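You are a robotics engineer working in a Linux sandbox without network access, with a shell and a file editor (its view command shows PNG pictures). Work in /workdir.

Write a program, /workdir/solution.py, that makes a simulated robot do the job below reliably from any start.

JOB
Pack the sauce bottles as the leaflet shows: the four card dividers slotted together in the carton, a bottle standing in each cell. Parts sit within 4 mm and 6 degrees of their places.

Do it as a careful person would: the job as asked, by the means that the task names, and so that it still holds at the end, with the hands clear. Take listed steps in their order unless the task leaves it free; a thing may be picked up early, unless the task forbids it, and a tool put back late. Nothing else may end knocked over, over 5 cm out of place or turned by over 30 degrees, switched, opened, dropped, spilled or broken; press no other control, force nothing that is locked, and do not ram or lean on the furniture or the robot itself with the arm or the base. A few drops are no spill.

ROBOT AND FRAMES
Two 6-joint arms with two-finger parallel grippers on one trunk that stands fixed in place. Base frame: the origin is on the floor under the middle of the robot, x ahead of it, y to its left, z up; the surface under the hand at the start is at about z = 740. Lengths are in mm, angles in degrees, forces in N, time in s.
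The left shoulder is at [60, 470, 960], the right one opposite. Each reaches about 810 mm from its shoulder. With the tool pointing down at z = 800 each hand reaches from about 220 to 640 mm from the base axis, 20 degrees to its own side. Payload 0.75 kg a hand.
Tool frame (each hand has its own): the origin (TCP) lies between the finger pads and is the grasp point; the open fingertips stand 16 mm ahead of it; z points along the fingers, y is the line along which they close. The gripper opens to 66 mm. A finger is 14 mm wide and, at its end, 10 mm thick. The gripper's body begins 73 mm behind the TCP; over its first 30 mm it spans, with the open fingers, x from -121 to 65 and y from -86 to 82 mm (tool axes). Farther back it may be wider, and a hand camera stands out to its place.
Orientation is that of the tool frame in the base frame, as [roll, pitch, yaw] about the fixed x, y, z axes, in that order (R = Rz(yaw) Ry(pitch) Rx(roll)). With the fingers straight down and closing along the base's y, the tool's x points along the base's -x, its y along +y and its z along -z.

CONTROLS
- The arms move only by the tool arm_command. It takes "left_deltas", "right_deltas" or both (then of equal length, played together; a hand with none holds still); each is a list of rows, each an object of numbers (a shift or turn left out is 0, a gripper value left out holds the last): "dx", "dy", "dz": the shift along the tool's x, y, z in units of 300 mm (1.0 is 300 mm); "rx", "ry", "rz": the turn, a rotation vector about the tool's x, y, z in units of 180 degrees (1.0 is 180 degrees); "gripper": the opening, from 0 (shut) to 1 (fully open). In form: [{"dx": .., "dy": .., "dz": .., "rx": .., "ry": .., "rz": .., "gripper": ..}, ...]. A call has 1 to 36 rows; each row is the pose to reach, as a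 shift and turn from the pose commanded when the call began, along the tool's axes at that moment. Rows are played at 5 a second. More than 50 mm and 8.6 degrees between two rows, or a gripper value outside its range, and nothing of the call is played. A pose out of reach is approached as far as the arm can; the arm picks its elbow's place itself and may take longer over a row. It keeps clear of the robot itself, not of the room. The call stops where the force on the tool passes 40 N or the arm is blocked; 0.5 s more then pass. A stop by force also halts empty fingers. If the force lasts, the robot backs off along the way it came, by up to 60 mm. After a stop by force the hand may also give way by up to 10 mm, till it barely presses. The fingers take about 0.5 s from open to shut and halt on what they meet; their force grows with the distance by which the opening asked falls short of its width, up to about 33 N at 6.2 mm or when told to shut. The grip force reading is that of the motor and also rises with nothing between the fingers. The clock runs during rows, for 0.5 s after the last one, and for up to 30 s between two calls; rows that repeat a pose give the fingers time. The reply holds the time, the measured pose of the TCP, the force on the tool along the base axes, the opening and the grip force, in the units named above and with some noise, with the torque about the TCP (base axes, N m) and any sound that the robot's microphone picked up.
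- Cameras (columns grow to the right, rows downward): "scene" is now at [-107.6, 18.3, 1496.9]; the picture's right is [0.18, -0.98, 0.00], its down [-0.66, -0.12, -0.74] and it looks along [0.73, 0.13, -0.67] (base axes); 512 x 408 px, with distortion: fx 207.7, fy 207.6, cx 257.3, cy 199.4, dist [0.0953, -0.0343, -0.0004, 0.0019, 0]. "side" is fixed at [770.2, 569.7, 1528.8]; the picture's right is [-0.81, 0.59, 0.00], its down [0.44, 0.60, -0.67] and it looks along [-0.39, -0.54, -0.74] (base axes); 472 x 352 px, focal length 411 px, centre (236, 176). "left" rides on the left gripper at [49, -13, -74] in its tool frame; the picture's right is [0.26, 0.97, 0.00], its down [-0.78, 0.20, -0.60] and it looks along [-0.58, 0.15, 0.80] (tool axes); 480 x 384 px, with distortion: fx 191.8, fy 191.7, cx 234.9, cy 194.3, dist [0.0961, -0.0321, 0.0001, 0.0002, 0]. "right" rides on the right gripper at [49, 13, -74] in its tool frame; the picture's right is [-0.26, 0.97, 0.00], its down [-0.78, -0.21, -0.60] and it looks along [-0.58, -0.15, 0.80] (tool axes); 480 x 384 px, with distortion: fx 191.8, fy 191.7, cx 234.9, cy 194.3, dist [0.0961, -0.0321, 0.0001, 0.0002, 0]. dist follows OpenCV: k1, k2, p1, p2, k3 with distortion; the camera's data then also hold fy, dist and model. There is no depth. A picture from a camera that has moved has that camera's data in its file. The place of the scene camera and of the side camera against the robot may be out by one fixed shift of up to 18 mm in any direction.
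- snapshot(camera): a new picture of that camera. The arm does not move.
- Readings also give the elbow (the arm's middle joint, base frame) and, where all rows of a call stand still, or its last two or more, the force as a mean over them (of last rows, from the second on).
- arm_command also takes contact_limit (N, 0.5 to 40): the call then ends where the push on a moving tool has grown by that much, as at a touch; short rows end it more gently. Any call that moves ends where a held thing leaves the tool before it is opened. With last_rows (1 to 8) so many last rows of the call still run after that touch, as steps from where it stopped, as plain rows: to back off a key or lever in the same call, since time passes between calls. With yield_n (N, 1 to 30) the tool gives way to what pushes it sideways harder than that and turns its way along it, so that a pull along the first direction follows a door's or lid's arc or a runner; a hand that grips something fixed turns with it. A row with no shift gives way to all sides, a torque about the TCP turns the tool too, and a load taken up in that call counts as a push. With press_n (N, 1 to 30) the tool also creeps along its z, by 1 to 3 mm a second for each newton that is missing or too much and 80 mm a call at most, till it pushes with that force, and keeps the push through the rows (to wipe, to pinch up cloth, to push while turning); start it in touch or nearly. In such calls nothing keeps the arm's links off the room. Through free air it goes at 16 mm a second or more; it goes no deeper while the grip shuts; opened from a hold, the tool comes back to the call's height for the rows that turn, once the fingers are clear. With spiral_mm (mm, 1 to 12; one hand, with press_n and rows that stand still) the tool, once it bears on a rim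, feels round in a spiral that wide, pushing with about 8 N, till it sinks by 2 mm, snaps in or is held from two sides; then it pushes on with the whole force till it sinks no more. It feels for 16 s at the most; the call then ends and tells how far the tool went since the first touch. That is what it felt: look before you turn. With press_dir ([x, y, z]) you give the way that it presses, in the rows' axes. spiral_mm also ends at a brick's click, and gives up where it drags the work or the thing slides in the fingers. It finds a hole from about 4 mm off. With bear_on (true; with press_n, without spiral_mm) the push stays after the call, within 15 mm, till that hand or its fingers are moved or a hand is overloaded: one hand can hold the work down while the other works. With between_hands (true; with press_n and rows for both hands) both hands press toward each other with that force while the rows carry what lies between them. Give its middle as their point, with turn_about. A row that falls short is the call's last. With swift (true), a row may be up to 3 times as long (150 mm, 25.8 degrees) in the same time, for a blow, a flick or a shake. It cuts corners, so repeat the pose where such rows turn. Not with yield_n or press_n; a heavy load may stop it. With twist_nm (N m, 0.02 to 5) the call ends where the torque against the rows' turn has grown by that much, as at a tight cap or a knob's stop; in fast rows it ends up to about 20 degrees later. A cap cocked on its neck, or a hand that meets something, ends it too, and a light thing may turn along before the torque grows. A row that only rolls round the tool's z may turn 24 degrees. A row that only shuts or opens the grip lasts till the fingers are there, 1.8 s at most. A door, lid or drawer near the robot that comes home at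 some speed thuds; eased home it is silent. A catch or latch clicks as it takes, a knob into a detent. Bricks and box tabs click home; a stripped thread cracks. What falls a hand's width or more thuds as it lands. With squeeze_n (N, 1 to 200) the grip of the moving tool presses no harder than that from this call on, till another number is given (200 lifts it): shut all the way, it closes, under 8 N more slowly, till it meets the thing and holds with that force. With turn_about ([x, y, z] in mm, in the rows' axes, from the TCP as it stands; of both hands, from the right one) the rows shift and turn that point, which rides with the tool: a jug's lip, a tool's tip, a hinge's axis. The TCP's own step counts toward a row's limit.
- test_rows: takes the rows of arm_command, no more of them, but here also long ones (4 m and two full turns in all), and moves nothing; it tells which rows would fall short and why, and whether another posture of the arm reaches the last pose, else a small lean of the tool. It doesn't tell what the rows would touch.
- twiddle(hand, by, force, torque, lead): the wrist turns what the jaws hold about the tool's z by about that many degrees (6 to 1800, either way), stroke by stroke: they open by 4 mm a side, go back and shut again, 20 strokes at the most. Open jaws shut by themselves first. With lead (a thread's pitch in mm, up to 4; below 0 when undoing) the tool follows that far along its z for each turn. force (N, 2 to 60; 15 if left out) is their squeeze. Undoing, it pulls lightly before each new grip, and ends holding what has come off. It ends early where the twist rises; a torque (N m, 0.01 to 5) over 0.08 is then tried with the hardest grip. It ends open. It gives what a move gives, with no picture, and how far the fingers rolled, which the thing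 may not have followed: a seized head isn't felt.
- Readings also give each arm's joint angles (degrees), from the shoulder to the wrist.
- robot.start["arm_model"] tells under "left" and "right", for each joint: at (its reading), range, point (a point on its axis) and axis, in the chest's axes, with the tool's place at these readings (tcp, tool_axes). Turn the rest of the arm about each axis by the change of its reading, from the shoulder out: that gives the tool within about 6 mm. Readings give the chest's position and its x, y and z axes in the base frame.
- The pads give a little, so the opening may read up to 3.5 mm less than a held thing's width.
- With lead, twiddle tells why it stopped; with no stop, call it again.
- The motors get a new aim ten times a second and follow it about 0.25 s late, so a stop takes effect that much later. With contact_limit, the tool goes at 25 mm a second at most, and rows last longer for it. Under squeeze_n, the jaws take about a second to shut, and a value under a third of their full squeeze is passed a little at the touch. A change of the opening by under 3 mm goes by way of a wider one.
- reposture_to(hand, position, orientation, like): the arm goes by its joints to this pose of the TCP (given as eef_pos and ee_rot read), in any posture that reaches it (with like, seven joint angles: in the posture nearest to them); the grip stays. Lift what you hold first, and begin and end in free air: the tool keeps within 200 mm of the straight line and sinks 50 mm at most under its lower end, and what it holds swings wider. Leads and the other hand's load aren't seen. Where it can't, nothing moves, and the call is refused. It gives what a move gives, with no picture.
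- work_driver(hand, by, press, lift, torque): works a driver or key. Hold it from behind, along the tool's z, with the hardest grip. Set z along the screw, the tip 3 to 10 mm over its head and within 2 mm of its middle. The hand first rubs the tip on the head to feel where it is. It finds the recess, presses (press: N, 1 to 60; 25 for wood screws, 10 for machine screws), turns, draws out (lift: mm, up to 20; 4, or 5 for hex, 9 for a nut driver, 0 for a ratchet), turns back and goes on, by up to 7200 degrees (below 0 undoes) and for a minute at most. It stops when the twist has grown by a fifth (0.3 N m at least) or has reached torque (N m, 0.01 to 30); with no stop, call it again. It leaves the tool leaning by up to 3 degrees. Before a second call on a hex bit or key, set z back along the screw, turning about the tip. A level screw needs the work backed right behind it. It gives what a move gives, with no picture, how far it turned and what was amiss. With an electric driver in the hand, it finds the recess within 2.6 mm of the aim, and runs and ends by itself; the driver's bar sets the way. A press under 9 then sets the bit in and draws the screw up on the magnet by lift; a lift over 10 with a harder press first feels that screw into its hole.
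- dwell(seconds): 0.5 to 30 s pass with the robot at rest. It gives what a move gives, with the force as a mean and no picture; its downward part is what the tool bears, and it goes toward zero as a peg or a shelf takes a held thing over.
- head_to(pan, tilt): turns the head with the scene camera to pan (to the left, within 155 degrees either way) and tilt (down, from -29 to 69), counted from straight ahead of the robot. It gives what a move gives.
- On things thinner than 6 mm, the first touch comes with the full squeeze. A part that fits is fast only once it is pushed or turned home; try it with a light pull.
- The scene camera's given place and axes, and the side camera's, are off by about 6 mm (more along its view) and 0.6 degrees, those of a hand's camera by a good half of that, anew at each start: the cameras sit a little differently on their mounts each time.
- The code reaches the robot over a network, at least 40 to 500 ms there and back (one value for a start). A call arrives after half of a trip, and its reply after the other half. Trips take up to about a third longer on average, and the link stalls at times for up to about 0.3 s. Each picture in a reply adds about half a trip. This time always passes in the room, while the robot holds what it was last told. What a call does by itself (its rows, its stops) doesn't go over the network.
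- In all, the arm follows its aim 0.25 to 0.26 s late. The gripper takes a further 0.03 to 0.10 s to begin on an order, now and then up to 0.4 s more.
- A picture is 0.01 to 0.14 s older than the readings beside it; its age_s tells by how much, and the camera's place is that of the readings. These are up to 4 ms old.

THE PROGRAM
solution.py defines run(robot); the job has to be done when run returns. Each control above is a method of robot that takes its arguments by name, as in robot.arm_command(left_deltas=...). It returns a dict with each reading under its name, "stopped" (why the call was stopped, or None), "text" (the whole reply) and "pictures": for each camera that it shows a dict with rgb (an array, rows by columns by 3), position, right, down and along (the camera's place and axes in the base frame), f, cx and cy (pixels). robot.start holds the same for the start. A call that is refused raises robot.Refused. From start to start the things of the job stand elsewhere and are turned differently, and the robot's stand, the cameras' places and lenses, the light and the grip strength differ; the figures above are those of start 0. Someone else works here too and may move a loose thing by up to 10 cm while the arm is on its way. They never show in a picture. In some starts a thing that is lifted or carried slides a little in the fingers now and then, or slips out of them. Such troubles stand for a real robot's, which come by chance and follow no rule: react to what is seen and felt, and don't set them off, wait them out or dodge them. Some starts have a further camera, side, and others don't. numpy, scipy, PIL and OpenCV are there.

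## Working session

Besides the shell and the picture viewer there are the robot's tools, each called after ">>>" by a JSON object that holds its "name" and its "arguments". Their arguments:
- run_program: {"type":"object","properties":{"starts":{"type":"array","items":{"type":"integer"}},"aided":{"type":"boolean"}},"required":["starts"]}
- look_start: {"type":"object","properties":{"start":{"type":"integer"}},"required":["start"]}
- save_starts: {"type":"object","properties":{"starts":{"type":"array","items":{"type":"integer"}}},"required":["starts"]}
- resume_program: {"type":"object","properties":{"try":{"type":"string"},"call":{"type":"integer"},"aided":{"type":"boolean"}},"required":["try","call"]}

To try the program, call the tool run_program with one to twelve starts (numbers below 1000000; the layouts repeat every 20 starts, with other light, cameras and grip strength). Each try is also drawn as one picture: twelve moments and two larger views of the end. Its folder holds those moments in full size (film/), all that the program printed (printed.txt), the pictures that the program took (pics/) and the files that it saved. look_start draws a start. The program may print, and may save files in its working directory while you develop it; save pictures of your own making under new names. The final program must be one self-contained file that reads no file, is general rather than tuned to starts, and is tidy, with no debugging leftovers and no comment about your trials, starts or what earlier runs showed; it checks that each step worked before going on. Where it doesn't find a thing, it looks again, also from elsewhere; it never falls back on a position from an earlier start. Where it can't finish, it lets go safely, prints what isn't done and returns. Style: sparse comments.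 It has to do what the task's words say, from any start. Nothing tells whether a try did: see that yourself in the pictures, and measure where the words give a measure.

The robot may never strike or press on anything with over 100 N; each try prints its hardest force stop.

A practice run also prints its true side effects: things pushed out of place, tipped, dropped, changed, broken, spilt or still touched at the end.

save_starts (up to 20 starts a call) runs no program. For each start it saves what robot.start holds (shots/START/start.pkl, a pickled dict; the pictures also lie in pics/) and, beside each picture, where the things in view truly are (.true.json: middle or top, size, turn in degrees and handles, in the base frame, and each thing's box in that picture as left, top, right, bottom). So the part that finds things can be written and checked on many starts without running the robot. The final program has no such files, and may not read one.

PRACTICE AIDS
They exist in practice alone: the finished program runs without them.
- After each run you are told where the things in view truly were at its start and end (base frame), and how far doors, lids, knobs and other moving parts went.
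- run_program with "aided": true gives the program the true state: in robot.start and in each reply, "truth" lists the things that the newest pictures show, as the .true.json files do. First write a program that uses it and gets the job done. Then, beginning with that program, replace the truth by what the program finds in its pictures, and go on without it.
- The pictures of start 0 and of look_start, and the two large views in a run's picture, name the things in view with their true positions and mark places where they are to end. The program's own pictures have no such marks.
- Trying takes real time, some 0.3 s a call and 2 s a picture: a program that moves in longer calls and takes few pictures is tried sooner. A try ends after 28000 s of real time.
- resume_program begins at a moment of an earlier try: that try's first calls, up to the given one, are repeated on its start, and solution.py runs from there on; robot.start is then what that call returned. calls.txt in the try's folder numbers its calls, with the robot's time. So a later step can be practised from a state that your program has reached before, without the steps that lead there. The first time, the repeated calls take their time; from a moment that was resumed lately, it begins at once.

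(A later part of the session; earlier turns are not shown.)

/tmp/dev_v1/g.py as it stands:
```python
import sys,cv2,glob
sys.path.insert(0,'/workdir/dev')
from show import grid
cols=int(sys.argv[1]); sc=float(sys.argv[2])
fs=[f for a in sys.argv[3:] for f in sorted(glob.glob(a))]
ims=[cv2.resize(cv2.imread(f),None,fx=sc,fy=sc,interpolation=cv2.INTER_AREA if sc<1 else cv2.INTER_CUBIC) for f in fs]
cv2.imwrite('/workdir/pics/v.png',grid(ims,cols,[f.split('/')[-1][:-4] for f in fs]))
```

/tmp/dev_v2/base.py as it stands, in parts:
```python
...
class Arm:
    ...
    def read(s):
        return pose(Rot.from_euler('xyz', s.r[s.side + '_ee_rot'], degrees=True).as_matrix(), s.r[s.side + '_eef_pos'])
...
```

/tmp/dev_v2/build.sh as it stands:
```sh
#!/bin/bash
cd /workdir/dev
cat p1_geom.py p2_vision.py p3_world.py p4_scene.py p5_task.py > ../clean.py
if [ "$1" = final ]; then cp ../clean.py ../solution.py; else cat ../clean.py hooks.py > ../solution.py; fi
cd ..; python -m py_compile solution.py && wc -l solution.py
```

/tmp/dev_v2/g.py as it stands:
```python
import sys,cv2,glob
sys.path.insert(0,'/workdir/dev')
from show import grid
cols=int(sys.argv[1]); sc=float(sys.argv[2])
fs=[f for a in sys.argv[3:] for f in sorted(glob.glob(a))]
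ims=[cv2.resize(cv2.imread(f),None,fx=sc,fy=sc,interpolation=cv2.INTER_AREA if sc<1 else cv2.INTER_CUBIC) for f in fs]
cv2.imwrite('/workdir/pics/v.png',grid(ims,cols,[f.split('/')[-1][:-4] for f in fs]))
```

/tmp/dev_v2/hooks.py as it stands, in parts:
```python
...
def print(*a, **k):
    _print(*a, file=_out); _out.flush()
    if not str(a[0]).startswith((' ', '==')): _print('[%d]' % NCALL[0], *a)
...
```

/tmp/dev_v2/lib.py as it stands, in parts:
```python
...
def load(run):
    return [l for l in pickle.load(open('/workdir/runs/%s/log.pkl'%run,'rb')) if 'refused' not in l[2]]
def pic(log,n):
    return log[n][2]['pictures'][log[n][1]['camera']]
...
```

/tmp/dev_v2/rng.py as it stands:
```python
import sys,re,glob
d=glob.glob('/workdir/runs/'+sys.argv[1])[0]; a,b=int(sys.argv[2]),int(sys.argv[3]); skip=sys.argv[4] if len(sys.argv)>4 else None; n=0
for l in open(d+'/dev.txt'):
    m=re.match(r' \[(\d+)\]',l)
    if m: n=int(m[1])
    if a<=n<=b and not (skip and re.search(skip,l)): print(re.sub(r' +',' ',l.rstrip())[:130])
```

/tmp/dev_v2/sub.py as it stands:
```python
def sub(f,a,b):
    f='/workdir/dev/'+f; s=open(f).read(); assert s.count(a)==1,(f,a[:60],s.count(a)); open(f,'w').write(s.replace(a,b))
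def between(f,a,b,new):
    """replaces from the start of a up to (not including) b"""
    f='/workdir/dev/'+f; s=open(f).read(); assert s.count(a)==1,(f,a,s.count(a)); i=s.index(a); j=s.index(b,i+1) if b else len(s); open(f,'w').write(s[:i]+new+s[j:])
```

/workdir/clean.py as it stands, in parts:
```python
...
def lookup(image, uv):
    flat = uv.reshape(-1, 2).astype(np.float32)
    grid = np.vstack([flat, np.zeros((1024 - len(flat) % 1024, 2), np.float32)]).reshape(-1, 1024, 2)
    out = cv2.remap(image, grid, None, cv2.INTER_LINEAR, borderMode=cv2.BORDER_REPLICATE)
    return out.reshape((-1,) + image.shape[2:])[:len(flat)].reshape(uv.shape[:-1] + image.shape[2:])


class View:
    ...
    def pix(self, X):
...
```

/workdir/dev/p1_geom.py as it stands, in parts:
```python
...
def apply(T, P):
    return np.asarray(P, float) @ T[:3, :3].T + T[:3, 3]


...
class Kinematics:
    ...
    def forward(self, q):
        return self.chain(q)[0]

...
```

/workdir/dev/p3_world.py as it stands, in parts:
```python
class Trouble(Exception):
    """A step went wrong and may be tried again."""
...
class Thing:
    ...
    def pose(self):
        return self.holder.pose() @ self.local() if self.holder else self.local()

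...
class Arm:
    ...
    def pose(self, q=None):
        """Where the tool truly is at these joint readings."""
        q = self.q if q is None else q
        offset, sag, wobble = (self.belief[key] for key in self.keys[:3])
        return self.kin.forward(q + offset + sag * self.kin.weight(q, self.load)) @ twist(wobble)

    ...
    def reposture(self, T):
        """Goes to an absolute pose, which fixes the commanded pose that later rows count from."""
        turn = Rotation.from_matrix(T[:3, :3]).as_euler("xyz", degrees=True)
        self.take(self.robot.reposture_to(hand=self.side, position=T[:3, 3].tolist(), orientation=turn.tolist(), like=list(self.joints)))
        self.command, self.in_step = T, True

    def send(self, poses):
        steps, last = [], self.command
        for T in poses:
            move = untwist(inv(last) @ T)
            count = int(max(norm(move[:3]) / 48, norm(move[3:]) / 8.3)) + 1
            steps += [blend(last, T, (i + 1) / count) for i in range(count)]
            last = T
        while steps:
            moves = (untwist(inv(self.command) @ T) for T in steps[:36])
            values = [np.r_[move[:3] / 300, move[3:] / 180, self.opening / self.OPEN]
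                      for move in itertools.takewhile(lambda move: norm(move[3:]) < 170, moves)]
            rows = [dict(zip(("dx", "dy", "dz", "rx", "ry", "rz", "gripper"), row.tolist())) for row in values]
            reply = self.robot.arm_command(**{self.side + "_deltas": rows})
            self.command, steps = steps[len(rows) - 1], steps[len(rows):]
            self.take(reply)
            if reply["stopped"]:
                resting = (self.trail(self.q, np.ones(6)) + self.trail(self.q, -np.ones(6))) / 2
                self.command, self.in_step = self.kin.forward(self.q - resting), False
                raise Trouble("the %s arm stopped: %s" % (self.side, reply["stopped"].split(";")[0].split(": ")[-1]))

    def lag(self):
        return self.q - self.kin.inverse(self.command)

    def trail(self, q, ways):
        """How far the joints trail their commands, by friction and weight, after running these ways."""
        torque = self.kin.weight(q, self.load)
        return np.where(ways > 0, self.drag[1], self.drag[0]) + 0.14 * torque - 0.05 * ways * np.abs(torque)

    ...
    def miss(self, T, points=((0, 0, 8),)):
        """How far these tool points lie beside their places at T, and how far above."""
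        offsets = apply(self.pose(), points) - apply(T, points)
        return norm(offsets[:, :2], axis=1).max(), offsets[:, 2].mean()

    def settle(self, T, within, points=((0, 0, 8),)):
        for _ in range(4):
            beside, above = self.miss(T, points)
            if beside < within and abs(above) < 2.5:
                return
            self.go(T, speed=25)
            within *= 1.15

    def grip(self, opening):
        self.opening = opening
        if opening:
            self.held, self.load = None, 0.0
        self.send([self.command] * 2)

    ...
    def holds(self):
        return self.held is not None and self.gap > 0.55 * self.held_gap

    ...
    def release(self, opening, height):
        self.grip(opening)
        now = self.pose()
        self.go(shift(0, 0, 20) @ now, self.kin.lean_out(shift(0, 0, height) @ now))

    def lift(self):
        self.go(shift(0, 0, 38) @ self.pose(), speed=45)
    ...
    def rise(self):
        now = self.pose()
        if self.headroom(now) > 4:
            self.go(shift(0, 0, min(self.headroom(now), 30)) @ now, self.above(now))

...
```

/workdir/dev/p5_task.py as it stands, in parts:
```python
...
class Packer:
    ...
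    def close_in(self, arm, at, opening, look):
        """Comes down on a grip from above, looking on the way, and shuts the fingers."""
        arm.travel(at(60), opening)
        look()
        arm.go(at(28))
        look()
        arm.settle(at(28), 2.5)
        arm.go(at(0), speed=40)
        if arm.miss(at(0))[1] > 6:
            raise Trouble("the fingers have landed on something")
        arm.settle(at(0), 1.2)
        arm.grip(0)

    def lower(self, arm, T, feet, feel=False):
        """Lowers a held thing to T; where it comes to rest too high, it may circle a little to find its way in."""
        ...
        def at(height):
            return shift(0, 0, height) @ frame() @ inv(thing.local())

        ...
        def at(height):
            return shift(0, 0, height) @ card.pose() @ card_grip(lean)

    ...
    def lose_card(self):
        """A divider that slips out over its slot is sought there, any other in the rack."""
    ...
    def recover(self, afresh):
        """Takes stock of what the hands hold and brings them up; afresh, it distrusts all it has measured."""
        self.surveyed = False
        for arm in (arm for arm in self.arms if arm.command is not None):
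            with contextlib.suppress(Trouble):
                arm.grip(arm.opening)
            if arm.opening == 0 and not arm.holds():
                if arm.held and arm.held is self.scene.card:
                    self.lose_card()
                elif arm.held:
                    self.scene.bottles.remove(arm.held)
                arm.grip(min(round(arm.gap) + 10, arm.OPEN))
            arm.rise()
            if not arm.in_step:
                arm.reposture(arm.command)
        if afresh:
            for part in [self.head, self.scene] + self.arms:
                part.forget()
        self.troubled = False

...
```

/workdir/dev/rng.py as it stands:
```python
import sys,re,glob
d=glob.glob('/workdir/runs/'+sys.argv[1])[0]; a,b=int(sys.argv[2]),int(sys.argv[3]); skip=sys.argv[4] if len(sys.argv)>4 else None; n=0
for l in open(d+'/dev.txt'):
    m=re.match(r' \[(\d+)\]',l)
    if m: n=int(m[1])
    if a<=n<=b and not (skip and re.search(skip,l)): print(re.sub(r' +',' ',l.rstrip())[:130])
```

```bash
cd /workdir; python dev/an.py '020*' | sed 's/"Done[^"]*"/DONE/'; python dev/rng.py 020_start11231 0 8 | grep -v ' sc 0.[0-4]'; python dev/rng.py 010_start11 0 30 '^     ' | head -30;  python dev/g.py 2 0.8 runs/020_start11231/o00*.jpg
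```

```text
020_start155 calls 320 | cards 4 [1.2, 0.8] bottles 9 [2.1, 2.1, 1.9] tilt 0.0 | DONE@318
020_start204 calls 311 | cards 4 [0.9, 0.8] bottles 9 [2.7, 2.4, 2.0] tilt 0.0 | DONE@309
020_start317 calls 333 | cards 4 [1.3, 1.1] bottles 9 [2.6, 2.5, 2.0] tilt 1.0 | DONE@331
020_start8168 calls 349 | cards 4 [0.0, 0.0] bottles 9 [1.4, 1.4, 1.0] tilt 0.0 | DONE@347
020_start9189 calls 312 | cards 4 [0.8, 0.8] bottles 9 [3.0, 2.6, 1.9] tilt 0.0 | DONE@310
020_start10210 calls 562 | cards 4 [1.2, 1.1] bottles 9 [4.2, 3.9, 1.9] tilt 0.0 | box moved 103@330; miss@114 9; miss@180 11; "Trouble: the bottle has slipped out of the fingers."@242; miss@252 15; miss@254 14; miss@256 12; miss@257 12; miss@258 10; miss@259 9; miss@260 11; miss@261 11; miss@262 10; miss@264 9; miss@266 15; miss@267 12; miss@269 10; miss@284 28; "Trouble: the carton isn't where it was."@285; miss@288 15; miss@289 14; miss@293 15; miss@295 11; miss@297 14; miss@298 12; miss@299 11; miss@300 12; miss@301 12; miss@302 11; miss@303 10; miss@304 11; miss@305 9; miss@307 16; miss@308 13; miss@312 9; miss@315 9; miss@319 9; miss@326 12; "Trouble: the carton isn't where it was."@327; miss@333 18; "Trouble: the bottle isn't where it was."@334; miss@340 15; miss@342 13; miss@344 11; miss@345 10; miss@348 12; miss@349 11; miss@350 11; miss@354 12; miss@355 12; miss@356 10; reseat@380; bottle inhand@392 8mm 1deg; reseat@403; reseat@435; reseat@469; reseat@490; bottle inhand@500 8mm 1deg; bottle inhand@500 8mm 1deg; reseat@512; reseat@536; DONE@560
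020_start11231 calls 8 | cards 0 [] bottles 0 [] tilt  | draw_carton@6; "Giving up: the carton can't be brought within reach."@6; "Not done: 4 of the 4 dividers and 9 of the 9 bottles are not"@6
020_start12252 calls 343 | cards 4 [1.2, 1.0] bottles 9 [1.5, 1.5, 1.4] tilt 0.0 | reseat@317; DONE@341
020_start13273 calls 328 | cards 4 [1.0, 1.0] bottles 9 [2.2, 2.2, 1.4] tilt 0.0 | box moved 29@13; draw_carton@6; bottle inhand@198 5mm 0deg; DONE@326
020_start14294 calls 316 | cards 4 [1.4, 0.6] bottles 9 [2.1, 1.3, 1.2] tilt 0.0 | DONE@314
020_start15318 calls 338 | cards 4 [1.3, 0.9] bottles 9 [2.1, 1.6, 1.1] tilt 1.0 | box moved 82@17; draw_carton@6; miss@40 9; DONE@336
020_start16339 calls 383 | cards 4 [0.7, 0.3] bottles 9 [2.4, 1.5, 1.3] tilt 0.0 | box moved 61@63; draw_carton@6; set_down@15; miss@24 10; draw_carton@31; set_down@40; draw_carton@56; "Trouble: the right arm stopped: the held thing left the tool"@265; DONE@381
== survey [] t=0
 mount left 1 [1.47 0.36 3.52 0.09 0.09 0.04]
 mount right 1 [ 0.34 4.86 -1.93 -0.01 0.04 0.22]
 [4] view scene
 carton [510. -90. 740.] sc 0.73 n 758 d [12.9 0.8 3.4 -0. -0.2 -7.9]
 carton [510. -90. 740.] sc 0.73 n 758 d [12.9 0.8 3.4 -0. -0.2 -7.9]
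 rack [515. 145. 740.] sc 0.87 n 609 d [ 1.1 5.3 2. 0. 0.2 -4.9]
 rack [515. 145. 740.] sc 0.87 n 609 d [ 1.1 5.3 2. 0. 0.2 -4.9]
 bottle [372. -54. 740.] sc 0.76 n 179 d [-1.5 -0.2 -0.9 0.1 -0. 0. ]
 bottle [ 437. -332. 740.] sc 0.83 n 179 d [ 3.8 -3.4 0.2 -0. 0. -0. ]
 bottle [ 351. -265. 740.] sc 0.78 n 178 d [ 5.2 -3.3 -0.2 0. -0. 0. ]
 bottle [ 351. -163. 740.] sc 0.84 n 178 d [ 5.4 -2.6 -0.1 0. -0. 0. ]
 bottle [352. 70. 740.] sc 0.83 n 180 d [ 5.5 -0.3 -0.1 -0. 0. 0. ]
 bottle [ 530. -240. 740.] sc 0.86 n 179 d [ 5.7 -3.1 0.4 -0. -0. -0. ]
 bottle [ 627. -327. 740.] sc 0.84 n 178 d [ 6.2 -4. 1. -0.1 -0.1 -0. ]
 bottle [ 631. -133. 740.] sc 0.96 n 75 d [ 5.6 0.3 0.8 -0. -0.1 -0. ]
 bottle [ 513. -373. 740.] sc 0.86 n 166 d [ 1.4 -3.9 -0.1 0. -0. 0. ]
 [5] l go [525. 156. 933.] miss [-2.8 0.3 -1.9] 0.4deg gap 66.1 F [-11. 7. -2.]
 mount left 1 [1.47 0.36 3.52 0.09 0.09 0.04]
 [6] view left
 rack [516. 142. 740.] sc 0.75 n 693 d [ 3.9 -7.6 -5.2 -0.7 1.9 4.6]
 slots [0, 1]
 carton [ 504. -100. 740.] sc 0.74 n 532 d [ 0.3 0.8 -5.1 1.1 -0.3 0.8]
== draw_carton [] t=13
Giving up: the carton can't be brought within reach.
Not done: 4 of the 4 dividers and 9 of the 9 bottles are not in their places.
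 [7] l go [ 280. 380. 1082.] miss [0. 0.2 0. ] 0.5deg gap 66.1 F [ 4. -2. 3.]
 mount left 1 [ 0.94 -2.86 -7.8 0.06 0.04 -0.11]
 mount right 1 [3.54 3.21 2.04 0.06 0.23 0.23]
== survey [] t=4
 [4] view scene
 [5] l go [512. 152. 933.] miss [-1.4 1.5 -2.2] 0.1deg gap 66.1 F [-12. 7. -1.]
 mount left 1 [ 0.94 -2.86 -7.8 0.06 0.04 -0.11]
 [6] view left
 slots [np.float32(0.70975494), np.float32(1.4390838), np.float32(0.028124332), np.float32(0.014620781)] [0, 1]
== draw_carton [] t=14
== take_bottle ['right', array([359., -62., 740.]), 16] t=14
 [7] l go [ 280. 380. 1082.] miss [0.8 0.7 1.1] 0.7deg gap 66.1 F [ 4. -3. 3.]
 [8] r go [359. -62. 891.] miss [ 0.8 -0.4 -0.8] 0.2deg gap 42.1 F [-4. -6. 1.]
 mount right 2 [3.51 3.47 1.71 0.15 0.25 0.21]
 [9] view right
 [10] r go [357. -63. 859.] miss [-0.8 0.9 -0.2] 0.2deg gap 42.1 F [0. 1. 4.]
 mount right 3 [3.54 3.66 1.56 0.26 0.25 0.25]
 [11] view right
 [12] r go [357. -62. 859.] miss [ 0.1 -1.9 -0.3] 0.4deg gap 42.1 F [ 1. 2. -4.]
 [13] r go [357. -62. 831.] miss [ 0.1 -0.4 0.5] 0.1deg gap 42.1 F [0. 1. 3.]
 [14] r grip 0 gap 20.8
 [15] r go [357. -62. 780.] miss [-0.9 -0.5 -2.5] 0.2deg gap 20.8 F [-0. 1. -6.]
 [16] r go [356. -62. 866.] miss [-1.3 -1.7 -1.3] 0.1deg gap 20.8 F [ 1. 0. -5.]
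== set_down ['right', array([ 428., -248., 740.])] t=36
 [17] r go [ 428. -248. 866.] miss [-0.4 -0.3 -1.2] 0.2deg gap 20.8 F [ 8. 5. -2.]
 [18] view right
 [19] r go [ 428. -248. 840.] miss [-0.6 -0.1 -0.2] 0.2deg gap 20.8 F [ 2. -0. 2.]
 [20] r go [ 428. -248. 810.] miss [-1. 0. -1.2] 0.3deg gap 20.8 F [-1. -0. 0.]
 [21] r go [ 428. -248. 770.] miss [-0.5 -0.1 -1.1] 0.2deg gap 20.8 F [-0. 0. 2.]
 [22] r go [ 428. -248. 752.] miss [-0.9 -0.2 -0.2] 0.2deg gap 20.8 F [ 0. -1. 2.]
 [23] r go [ 428. -248. 743.] miss [-0.9 -0. -0.7] 0.2deg gap 20.8 F [1. 0. 2.]
```

View /workdir/pics/v.png

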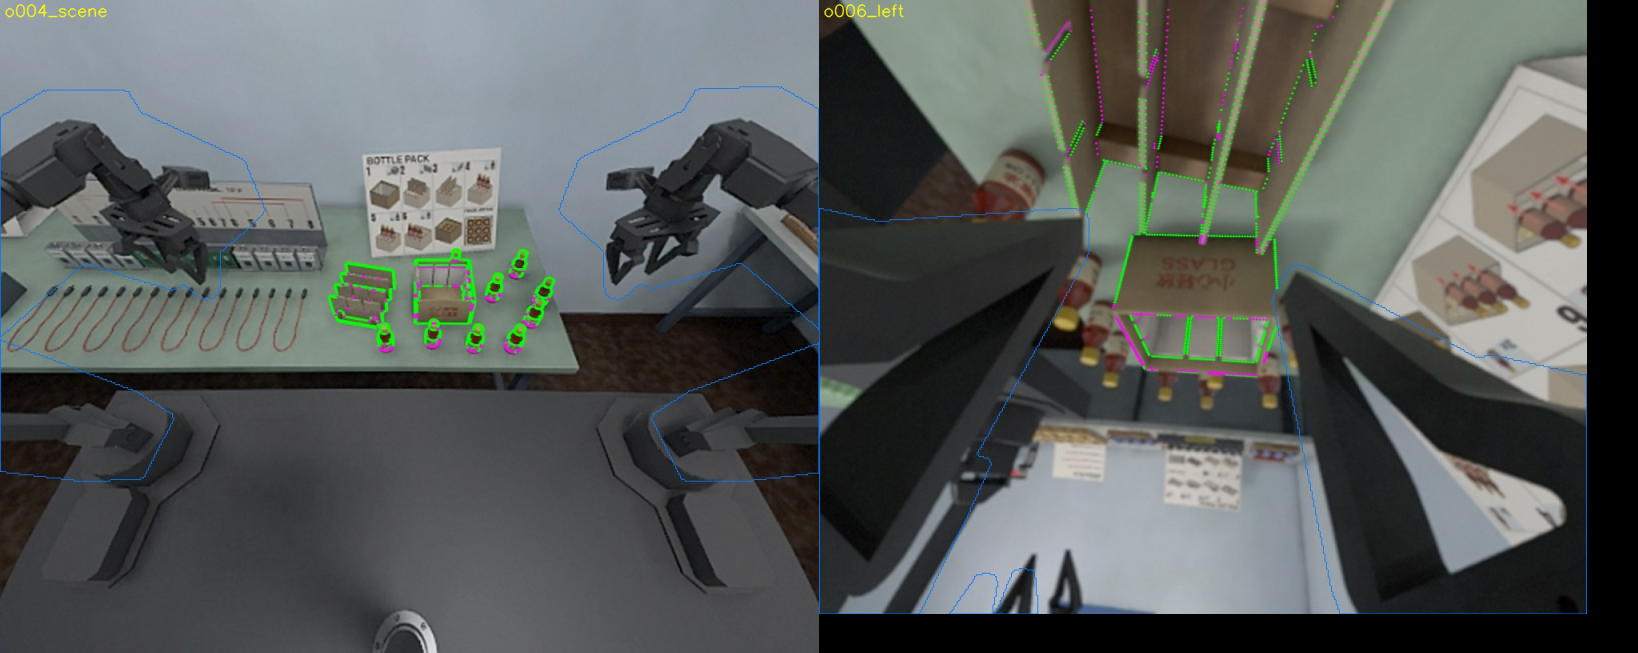

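```bash
cd /workdir && python dev/rng.py 020_start10210 240 290 '^     (bottle|rack)' | cut -c1-100; sed -n 241,250p runs/020_start10210/calls.txt | cut -c1-200
```

```text
 [240] r go [494. -84. 831.] miss [ 0. -0.7 -0. ] 0.5deg gap 42.1 F [1. 2. 2.]
 [241] r grip 0 gap 21.0
 [242] r go [494. -84. 778.] miss [0.9 1.4 1.3] 0.4deg gap 0.1 F [ 0. -1. -5.]
Trouble: the bottle has slipped out of the fingers.
== recover [False] t=376
 STOP 243 stopped in row 1 (right hand): the held thing left the tool; the commanded pose is now the
 [245] r grip 0 gap 0.1
 [246] r grip 10 gap 9.8
 [247] r go [495. -82. 877.] miss [-1.8 -1.5 -6.6] 0.8deg gap 9.8 F [-6. -4. -3.]
== survey [] t=382
 [248] r go [493. -84. 877.] miss [-1.1 -2. -7.4] 0.6deg gap 9.8 F [-1. -1. -3.]
 [249] r go [ 280. -380. 1082.] miss [-0.7 1.4 -5.5] 1.1deg gap 9.8 F [-2. 1. -4.]
 [251] view scene
 carton [374. 50. 740.] sc 0.72 n 1074 d [-1.1 -0.4 -0.4 -0. 0. 0.1]
== take_bottle ['right', array([ 565., -250., 740.]), 22] t=388
 [252] r go [ 565. -250. 891.] miss [ -4.8 -3.3 -13.4] 1.6deg gap 42.1 F [-9. -4. 0.]
 [253] view right
 [254] r go [ 565. -249. 859.] miss [ -5.2 -4.8 -11.8] 1.6deg gap 42.1 F [3. 1. 3.]
 [255] view right
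 [256] r go [ 565. -249. 859.] miss [ -2.8 -4.2 -10.6] 1.2deg gap 42.1 F [ 0. -0. -5.]
 [257] r go [ 565. -249. 859.] miss [ -3.2 -4.3 -10.2] 1.3deg gap 42.1 F [ 1. -0. -4.]
 [258] r go [ 565. -249. 859.] miss [-2.5 -3.1 -9. ] 0.9deg gap 42.1 F [ 4. 2. -3.]
 [259] r go [ 565. -249. 859.] miss [-1.5 -3.5 -8.4] 0.8deg gap 42.1 F [ 5. 2. -3.]
 [260] r go [ 565. -249. 831.] miss [-3.6 -4. -9.7] 1.3deg gap 42.1 F [2. 1. 2.]
 [261] r go [ 565. -249. 831.] miss [ -3.1 -4.3 -10.2] 1.2deg gap 42.1 F [-0. -2. -4.]
 [262] r go [ 565. -249. 831.] miss [-3.1 -3.5 -9.1] 1.1deg gap 42.1 F [ 3. 2. -3.]
 [263] r go [ 565. -249. 831.] miss [-2.1 -2.6 -7.9] 0.7deg gap 42.1 F [ 4. 1. -4.]
 [264] r go [ 565. -249. 831.] miss [-3. -2.8 -8.4] 1.1deg gap 42.1 F [ 0. -0. -4.]
 [265] r grip 0 gap 20.9
 [266] r go [ 565. -251. 778.] miss [ -7.2 -2.8 -12.8] 1.2deg gap 20.9 F [-0. -0. -7.]
 [267] r go [ 558. -254. 866.] miss [ -4.2 -2.6 -10.5] 1.4deg gap 20.9 F [-0. -0. -6.]
== put_bottle ['right'] t=413
 [268] r go [ 554. -257. 867.] miss [-3.5 -1.7 -7. ] 0.9deg gap 20.9 F [-0. 0. -5.]
 [269] r go [328. 97. 866.] miss [-0.3 -2.8 -9.1] 1.1deg gap 20.9 F [-10. -17. -4.]
 [270] view right
 carton [373. 50. 740.] sc 0.81 n 372 d [ 0.8 0.2 0.7 0. 0.1 -0.1]
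 [271] r go [328. 96. 856.] miss [-1.8 -0.7 -5.7] 0.8deg gap 20.9 F [1. 1. 2.]
 [272] r go [328. 96. 856.] miss [ 0.8 1.5 -5. ] 0.6deg gap 20.9 F [ 9. 14. -1.]
 [273] r go [328. 96. 856.] miss [-1.6 -0.9 -3.2] 0.7deg gap 20.9 F [-3. -5. -6.]
 [274] r go [328. 96. 856.] miss [-0.5 -0.4 -6.6] 0.5deg gap 20.9 F [10. 15. 1.]
 [275] r go [328. 96. 836.] miss [-0.1 -0.9 -0.1] 0.4deg gap 20.9 F [ 7. 11. 1.]
 [276] view right
 carton [374. 50. 740.] sc 0.83 n 366 d [-0.2 -0.4 0.2 -0. 0. -0. ]
 [277] r go [328. 96. 816.] miss [ 0.4 0.5 -0.6] 0.3deg gap 20.9 F [ 6. 12. 1.]
 [278] r go [328. 96. 779.] miss [-1.7 -1.1 -8.6] 1.0deg gap 20.9 F [1. 2. 2.]
 [279] r go [328. 96. 756.] miss [-1.7 -1.9 -8.1] 1.0deg gap 21.0 F [0. 1. 2.]
 [280] r go [328. 96. 746.] miss [-1.6 -0.2 -2.2] 0.4deg gap 20.9 F [ 7. 9. -1.]
 [281] r go [328. 96. 746.] miss [-1.6 -0.2 -2.2] 0.4deg gap 20.9 F [ 7. 12. -1.]
 [282] r go [328. 96. 746.] miss [-1.6 -0.1 -2.1] 0.4deg gap 20.9 F [ 2. 4. -2.]
 [283] r grip 27 gap 23.9
 [284] r go [329. 92. 881.] miss [ -2.2 -6.3 -27.7] 3.1deg gap 24.7 F [ 2. 1. -12.]
 [285] view right
 carton [374. 50. 740.] sc 0.15 n 376 d [ 3.1 4.1 2.9 0.1 -0.4 -0.1]
 carton [374. 50. 740.] sc 0.17 n 374 d [-12.8 11.8 1.6 -0.1 0.1 -5.9]
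Trouble: the carton isn't where it was.
== recover [True] t=437
 [286] l grip 12 gap 11.7
 [287] r grip 27 gap 24.8
 [288] r go [328. 86. 877.] miss [ -1.4 -3.6 -14.1] 1.5deg gap 24.8 F [-2. -7. -9.]
== survey [] t=443
 [289] r go [328. 71. 877.] miss [ -2.4 -3.8 -13.3] 1.6deg gap 25.2 F [-5. -9. -8.]
 [290] r go [ 280. -380. 1082.] miss [-1.3 0.4 -4.8] 1.8deg gap 27.0 F [-0. 1. -4.]
241 374.5 s arm_command
242 376.2 s arm_command
243 377.1 s arm_command
244 378.1 s reposture_to
245 379.2 s arm_command
246 380.6 s arm_command
247 381.7 s arm_command
248 382.9 s arm_command
249 386.9 s arm_command
250 388.2 s head_to
```

```bash
cd /workdir && python - <<'E'
exec(open('/workdir/dev/sub.py').read())
sub('p3_world.py','''                resting = (self.trail(self.q, np.ones(6)) + self.trail(self.q, -np.ones(6))) / 2
                self.command, self.in_step = self.kin.forward(self.q - resting), False
''','''                self.in_step = False
''')
sub('p3_world.py','''    def lag(self):
''','''    def guess_command(self):
        """After a stop the motors' aim is known only to within their friction."""
        resting = (self.trail(self.q, np.ones(6)) + self.trail(self.q, -np.ones(6))) / 2
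        self.command, self.in_step = self.kin.forward(self.q - resting), False

    def lag(self):
''')
sub('p3_world.py','''        self.grip(opening)
        now = self.pose()
''','''        self.grip(opening)
        if self.gap < opening - 2:
            self.grip(max(self.gap - 2, self.held_gap + 1.5))
        now = self.pose()
''')
between('p5_task.py','''        for arm in (arm for arm in self.arms if arm.command is not None):''','''        if afresh:''','''        arms = [arm for arm in self.arms if arm.command is not None]
        for arm in arms:
            with contextlib.suppress(Trouble):
                arm.grip(arm.opening)
        stopped = not all(arm.in_step for arm in arms)
        for arm in arms:
            if stopped:
                arm.guess_command()
            if arm.opening == 0 and not arm.holds():
                if arm.held and arm.held is self.scene.card:
                    self.lose_card()
                elif arm.held:
                    self.scene.bottles.remove(arm.held)
                arm.grip(min(round(arm.gap) + 10, arm.OPEN))
            arm.rise()
            if stopped:
                arm.reposture(arm.command)
''')
sub('p5_task.py','''        arm.settle(at(0), 1.2)
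''','''        arm.settle(at(0), 1.2)
        if norm(arm.miss(at(0))) > 6:
            raise Trouble("the fingers don't get to their place")
''')
E
dev/build.sh; cat dev/layouts.json | head -c 600; echo; python - <<'E'
exec(open('/workdir/dev/lib.py').read())
import glob,json
L=json.load(open('/workdir/dev/layouts.json'))
seen=set()
for d in sorted(glob.glob('/workdir/runs/0[012][039]_*')):
    run=d.split('/')[-1]; k=int(run.split('start')[1])%20
    if k in seen: continue
    log=load(run); n=next(i for i,l in enumerate(log) if l[0]=='snapshot'); v=View(pic(log,n)); seen.add(k)
    x=np.arange(50,500.,2); e=[]
    for y in (-300,-200,0,200):
        c=lookup(v.log,v.pix(apply(inv(v.given),np.c_[x,0*x+y,0*x+740]))); g=c[:,1]-(c[:,0]+c[:,2])/2
        e.append(int(x[np.argmax(g>0.07)]))
    y=np.arange(-700,0.,2); c=lookup(v.log,v.pix(apply(inv(v.given),np.c_[0*y+e[2]+30,y,0*y+740]))); g=c[:,1]-(c[:,0]+c[:,2])/2
    l=L[str(k)] if isinstance(L,dict) else L[k]
    b=np.array(l['bottles']); print(k,'edge',e,'right',y[np.argmax(g>0.07)],'bottles x',b[:,0].min().round(),b[:,0].max().round(),'y',b[:,1].min().round(),b[:,1].max().round(),'carton',np.round(l['carton']),'rack',np.round(l['rack']))
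E
```

```text
1666 solution.py
{"0": {"box": [471.0, 113.0, 13], "rack": [481.0, 337.0, -115], "bots": [[445.0, -180.0], [331.0, 184.0], [375.0, -101.0], [379.0, -225.0], [318.0, 27.0], [291.0, 111.0], [295.0, -57.0]]}, "1": {"box": [461.0, 78.0, 1], "rack": [456.0, 341.0, -74], "bots": [[592.0, 59.0], [538.0, -169.0], [471.0, -195.0], [418.0, -70.0], [404.0, -136.0], [340.0, 205.0], [341.0, -52.0], [340.0, -126.0], [298.0, 47.0]]}, "2": {"box": [524.0, 9.0, -2.0], "rack": [494.0, 222.0, -104.0], "bots": [[479.0, -213.0], [460.0, -297.0], [378.0, -285.0], [364.0, -194.0], [708.0, -320.0], [478.0, -135.0], [315.0, -296.0], [Traceback (most recent call last):
  File "<stdin>", line 8, in <module>
  File "<string>", line 8, in load
IndexError: tuple index out of range
```

```bash
cd /workdir; ls; ls dev; wc -l dev/p*.py; cat dev/build.sh
```

```text
__pycache__
clean.py
dev
pics
runs
shots
solution.py
start0
an.py
base.py
build.sh
cams.py
dbg.py
e1.py
e2.py
e3.py
expo.py
first.py
g.py
hooks.py
lagdata.py
layouts.json
lib.py
off.py
p1_geom.py
p2_vision.py
p3_world.py
p4_scene.py
p5_task.py
rng.py
sheet.py
show.py
sub.py
t1.py
t10.py
t11.py
t12.py
t2.py
t3.py
t4.py
t5.py
t6.py
t7.py
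t8.py
t9.py
tr.py
vis0.py
  171 dev/p1_geom.py
  371 dev/p2_vision.py
  345 dev/p3_world.py
  175 dev/p4_scene.py
  526 dev/p5_task.py
 1588 total
#!/bin/bash
cd /workdir/dev
cat p1_geom.py p2_vision.py p3_world.py p4_scene.py p5_task.py > ../clean.py
if [ "$1" = final ]; then cp ../clean.py ../solution.py; else cat ../clean.py hooks.py > ../solution.py; fi
cd ..; python -m py_compile solution.py && wc -l solution.py
```

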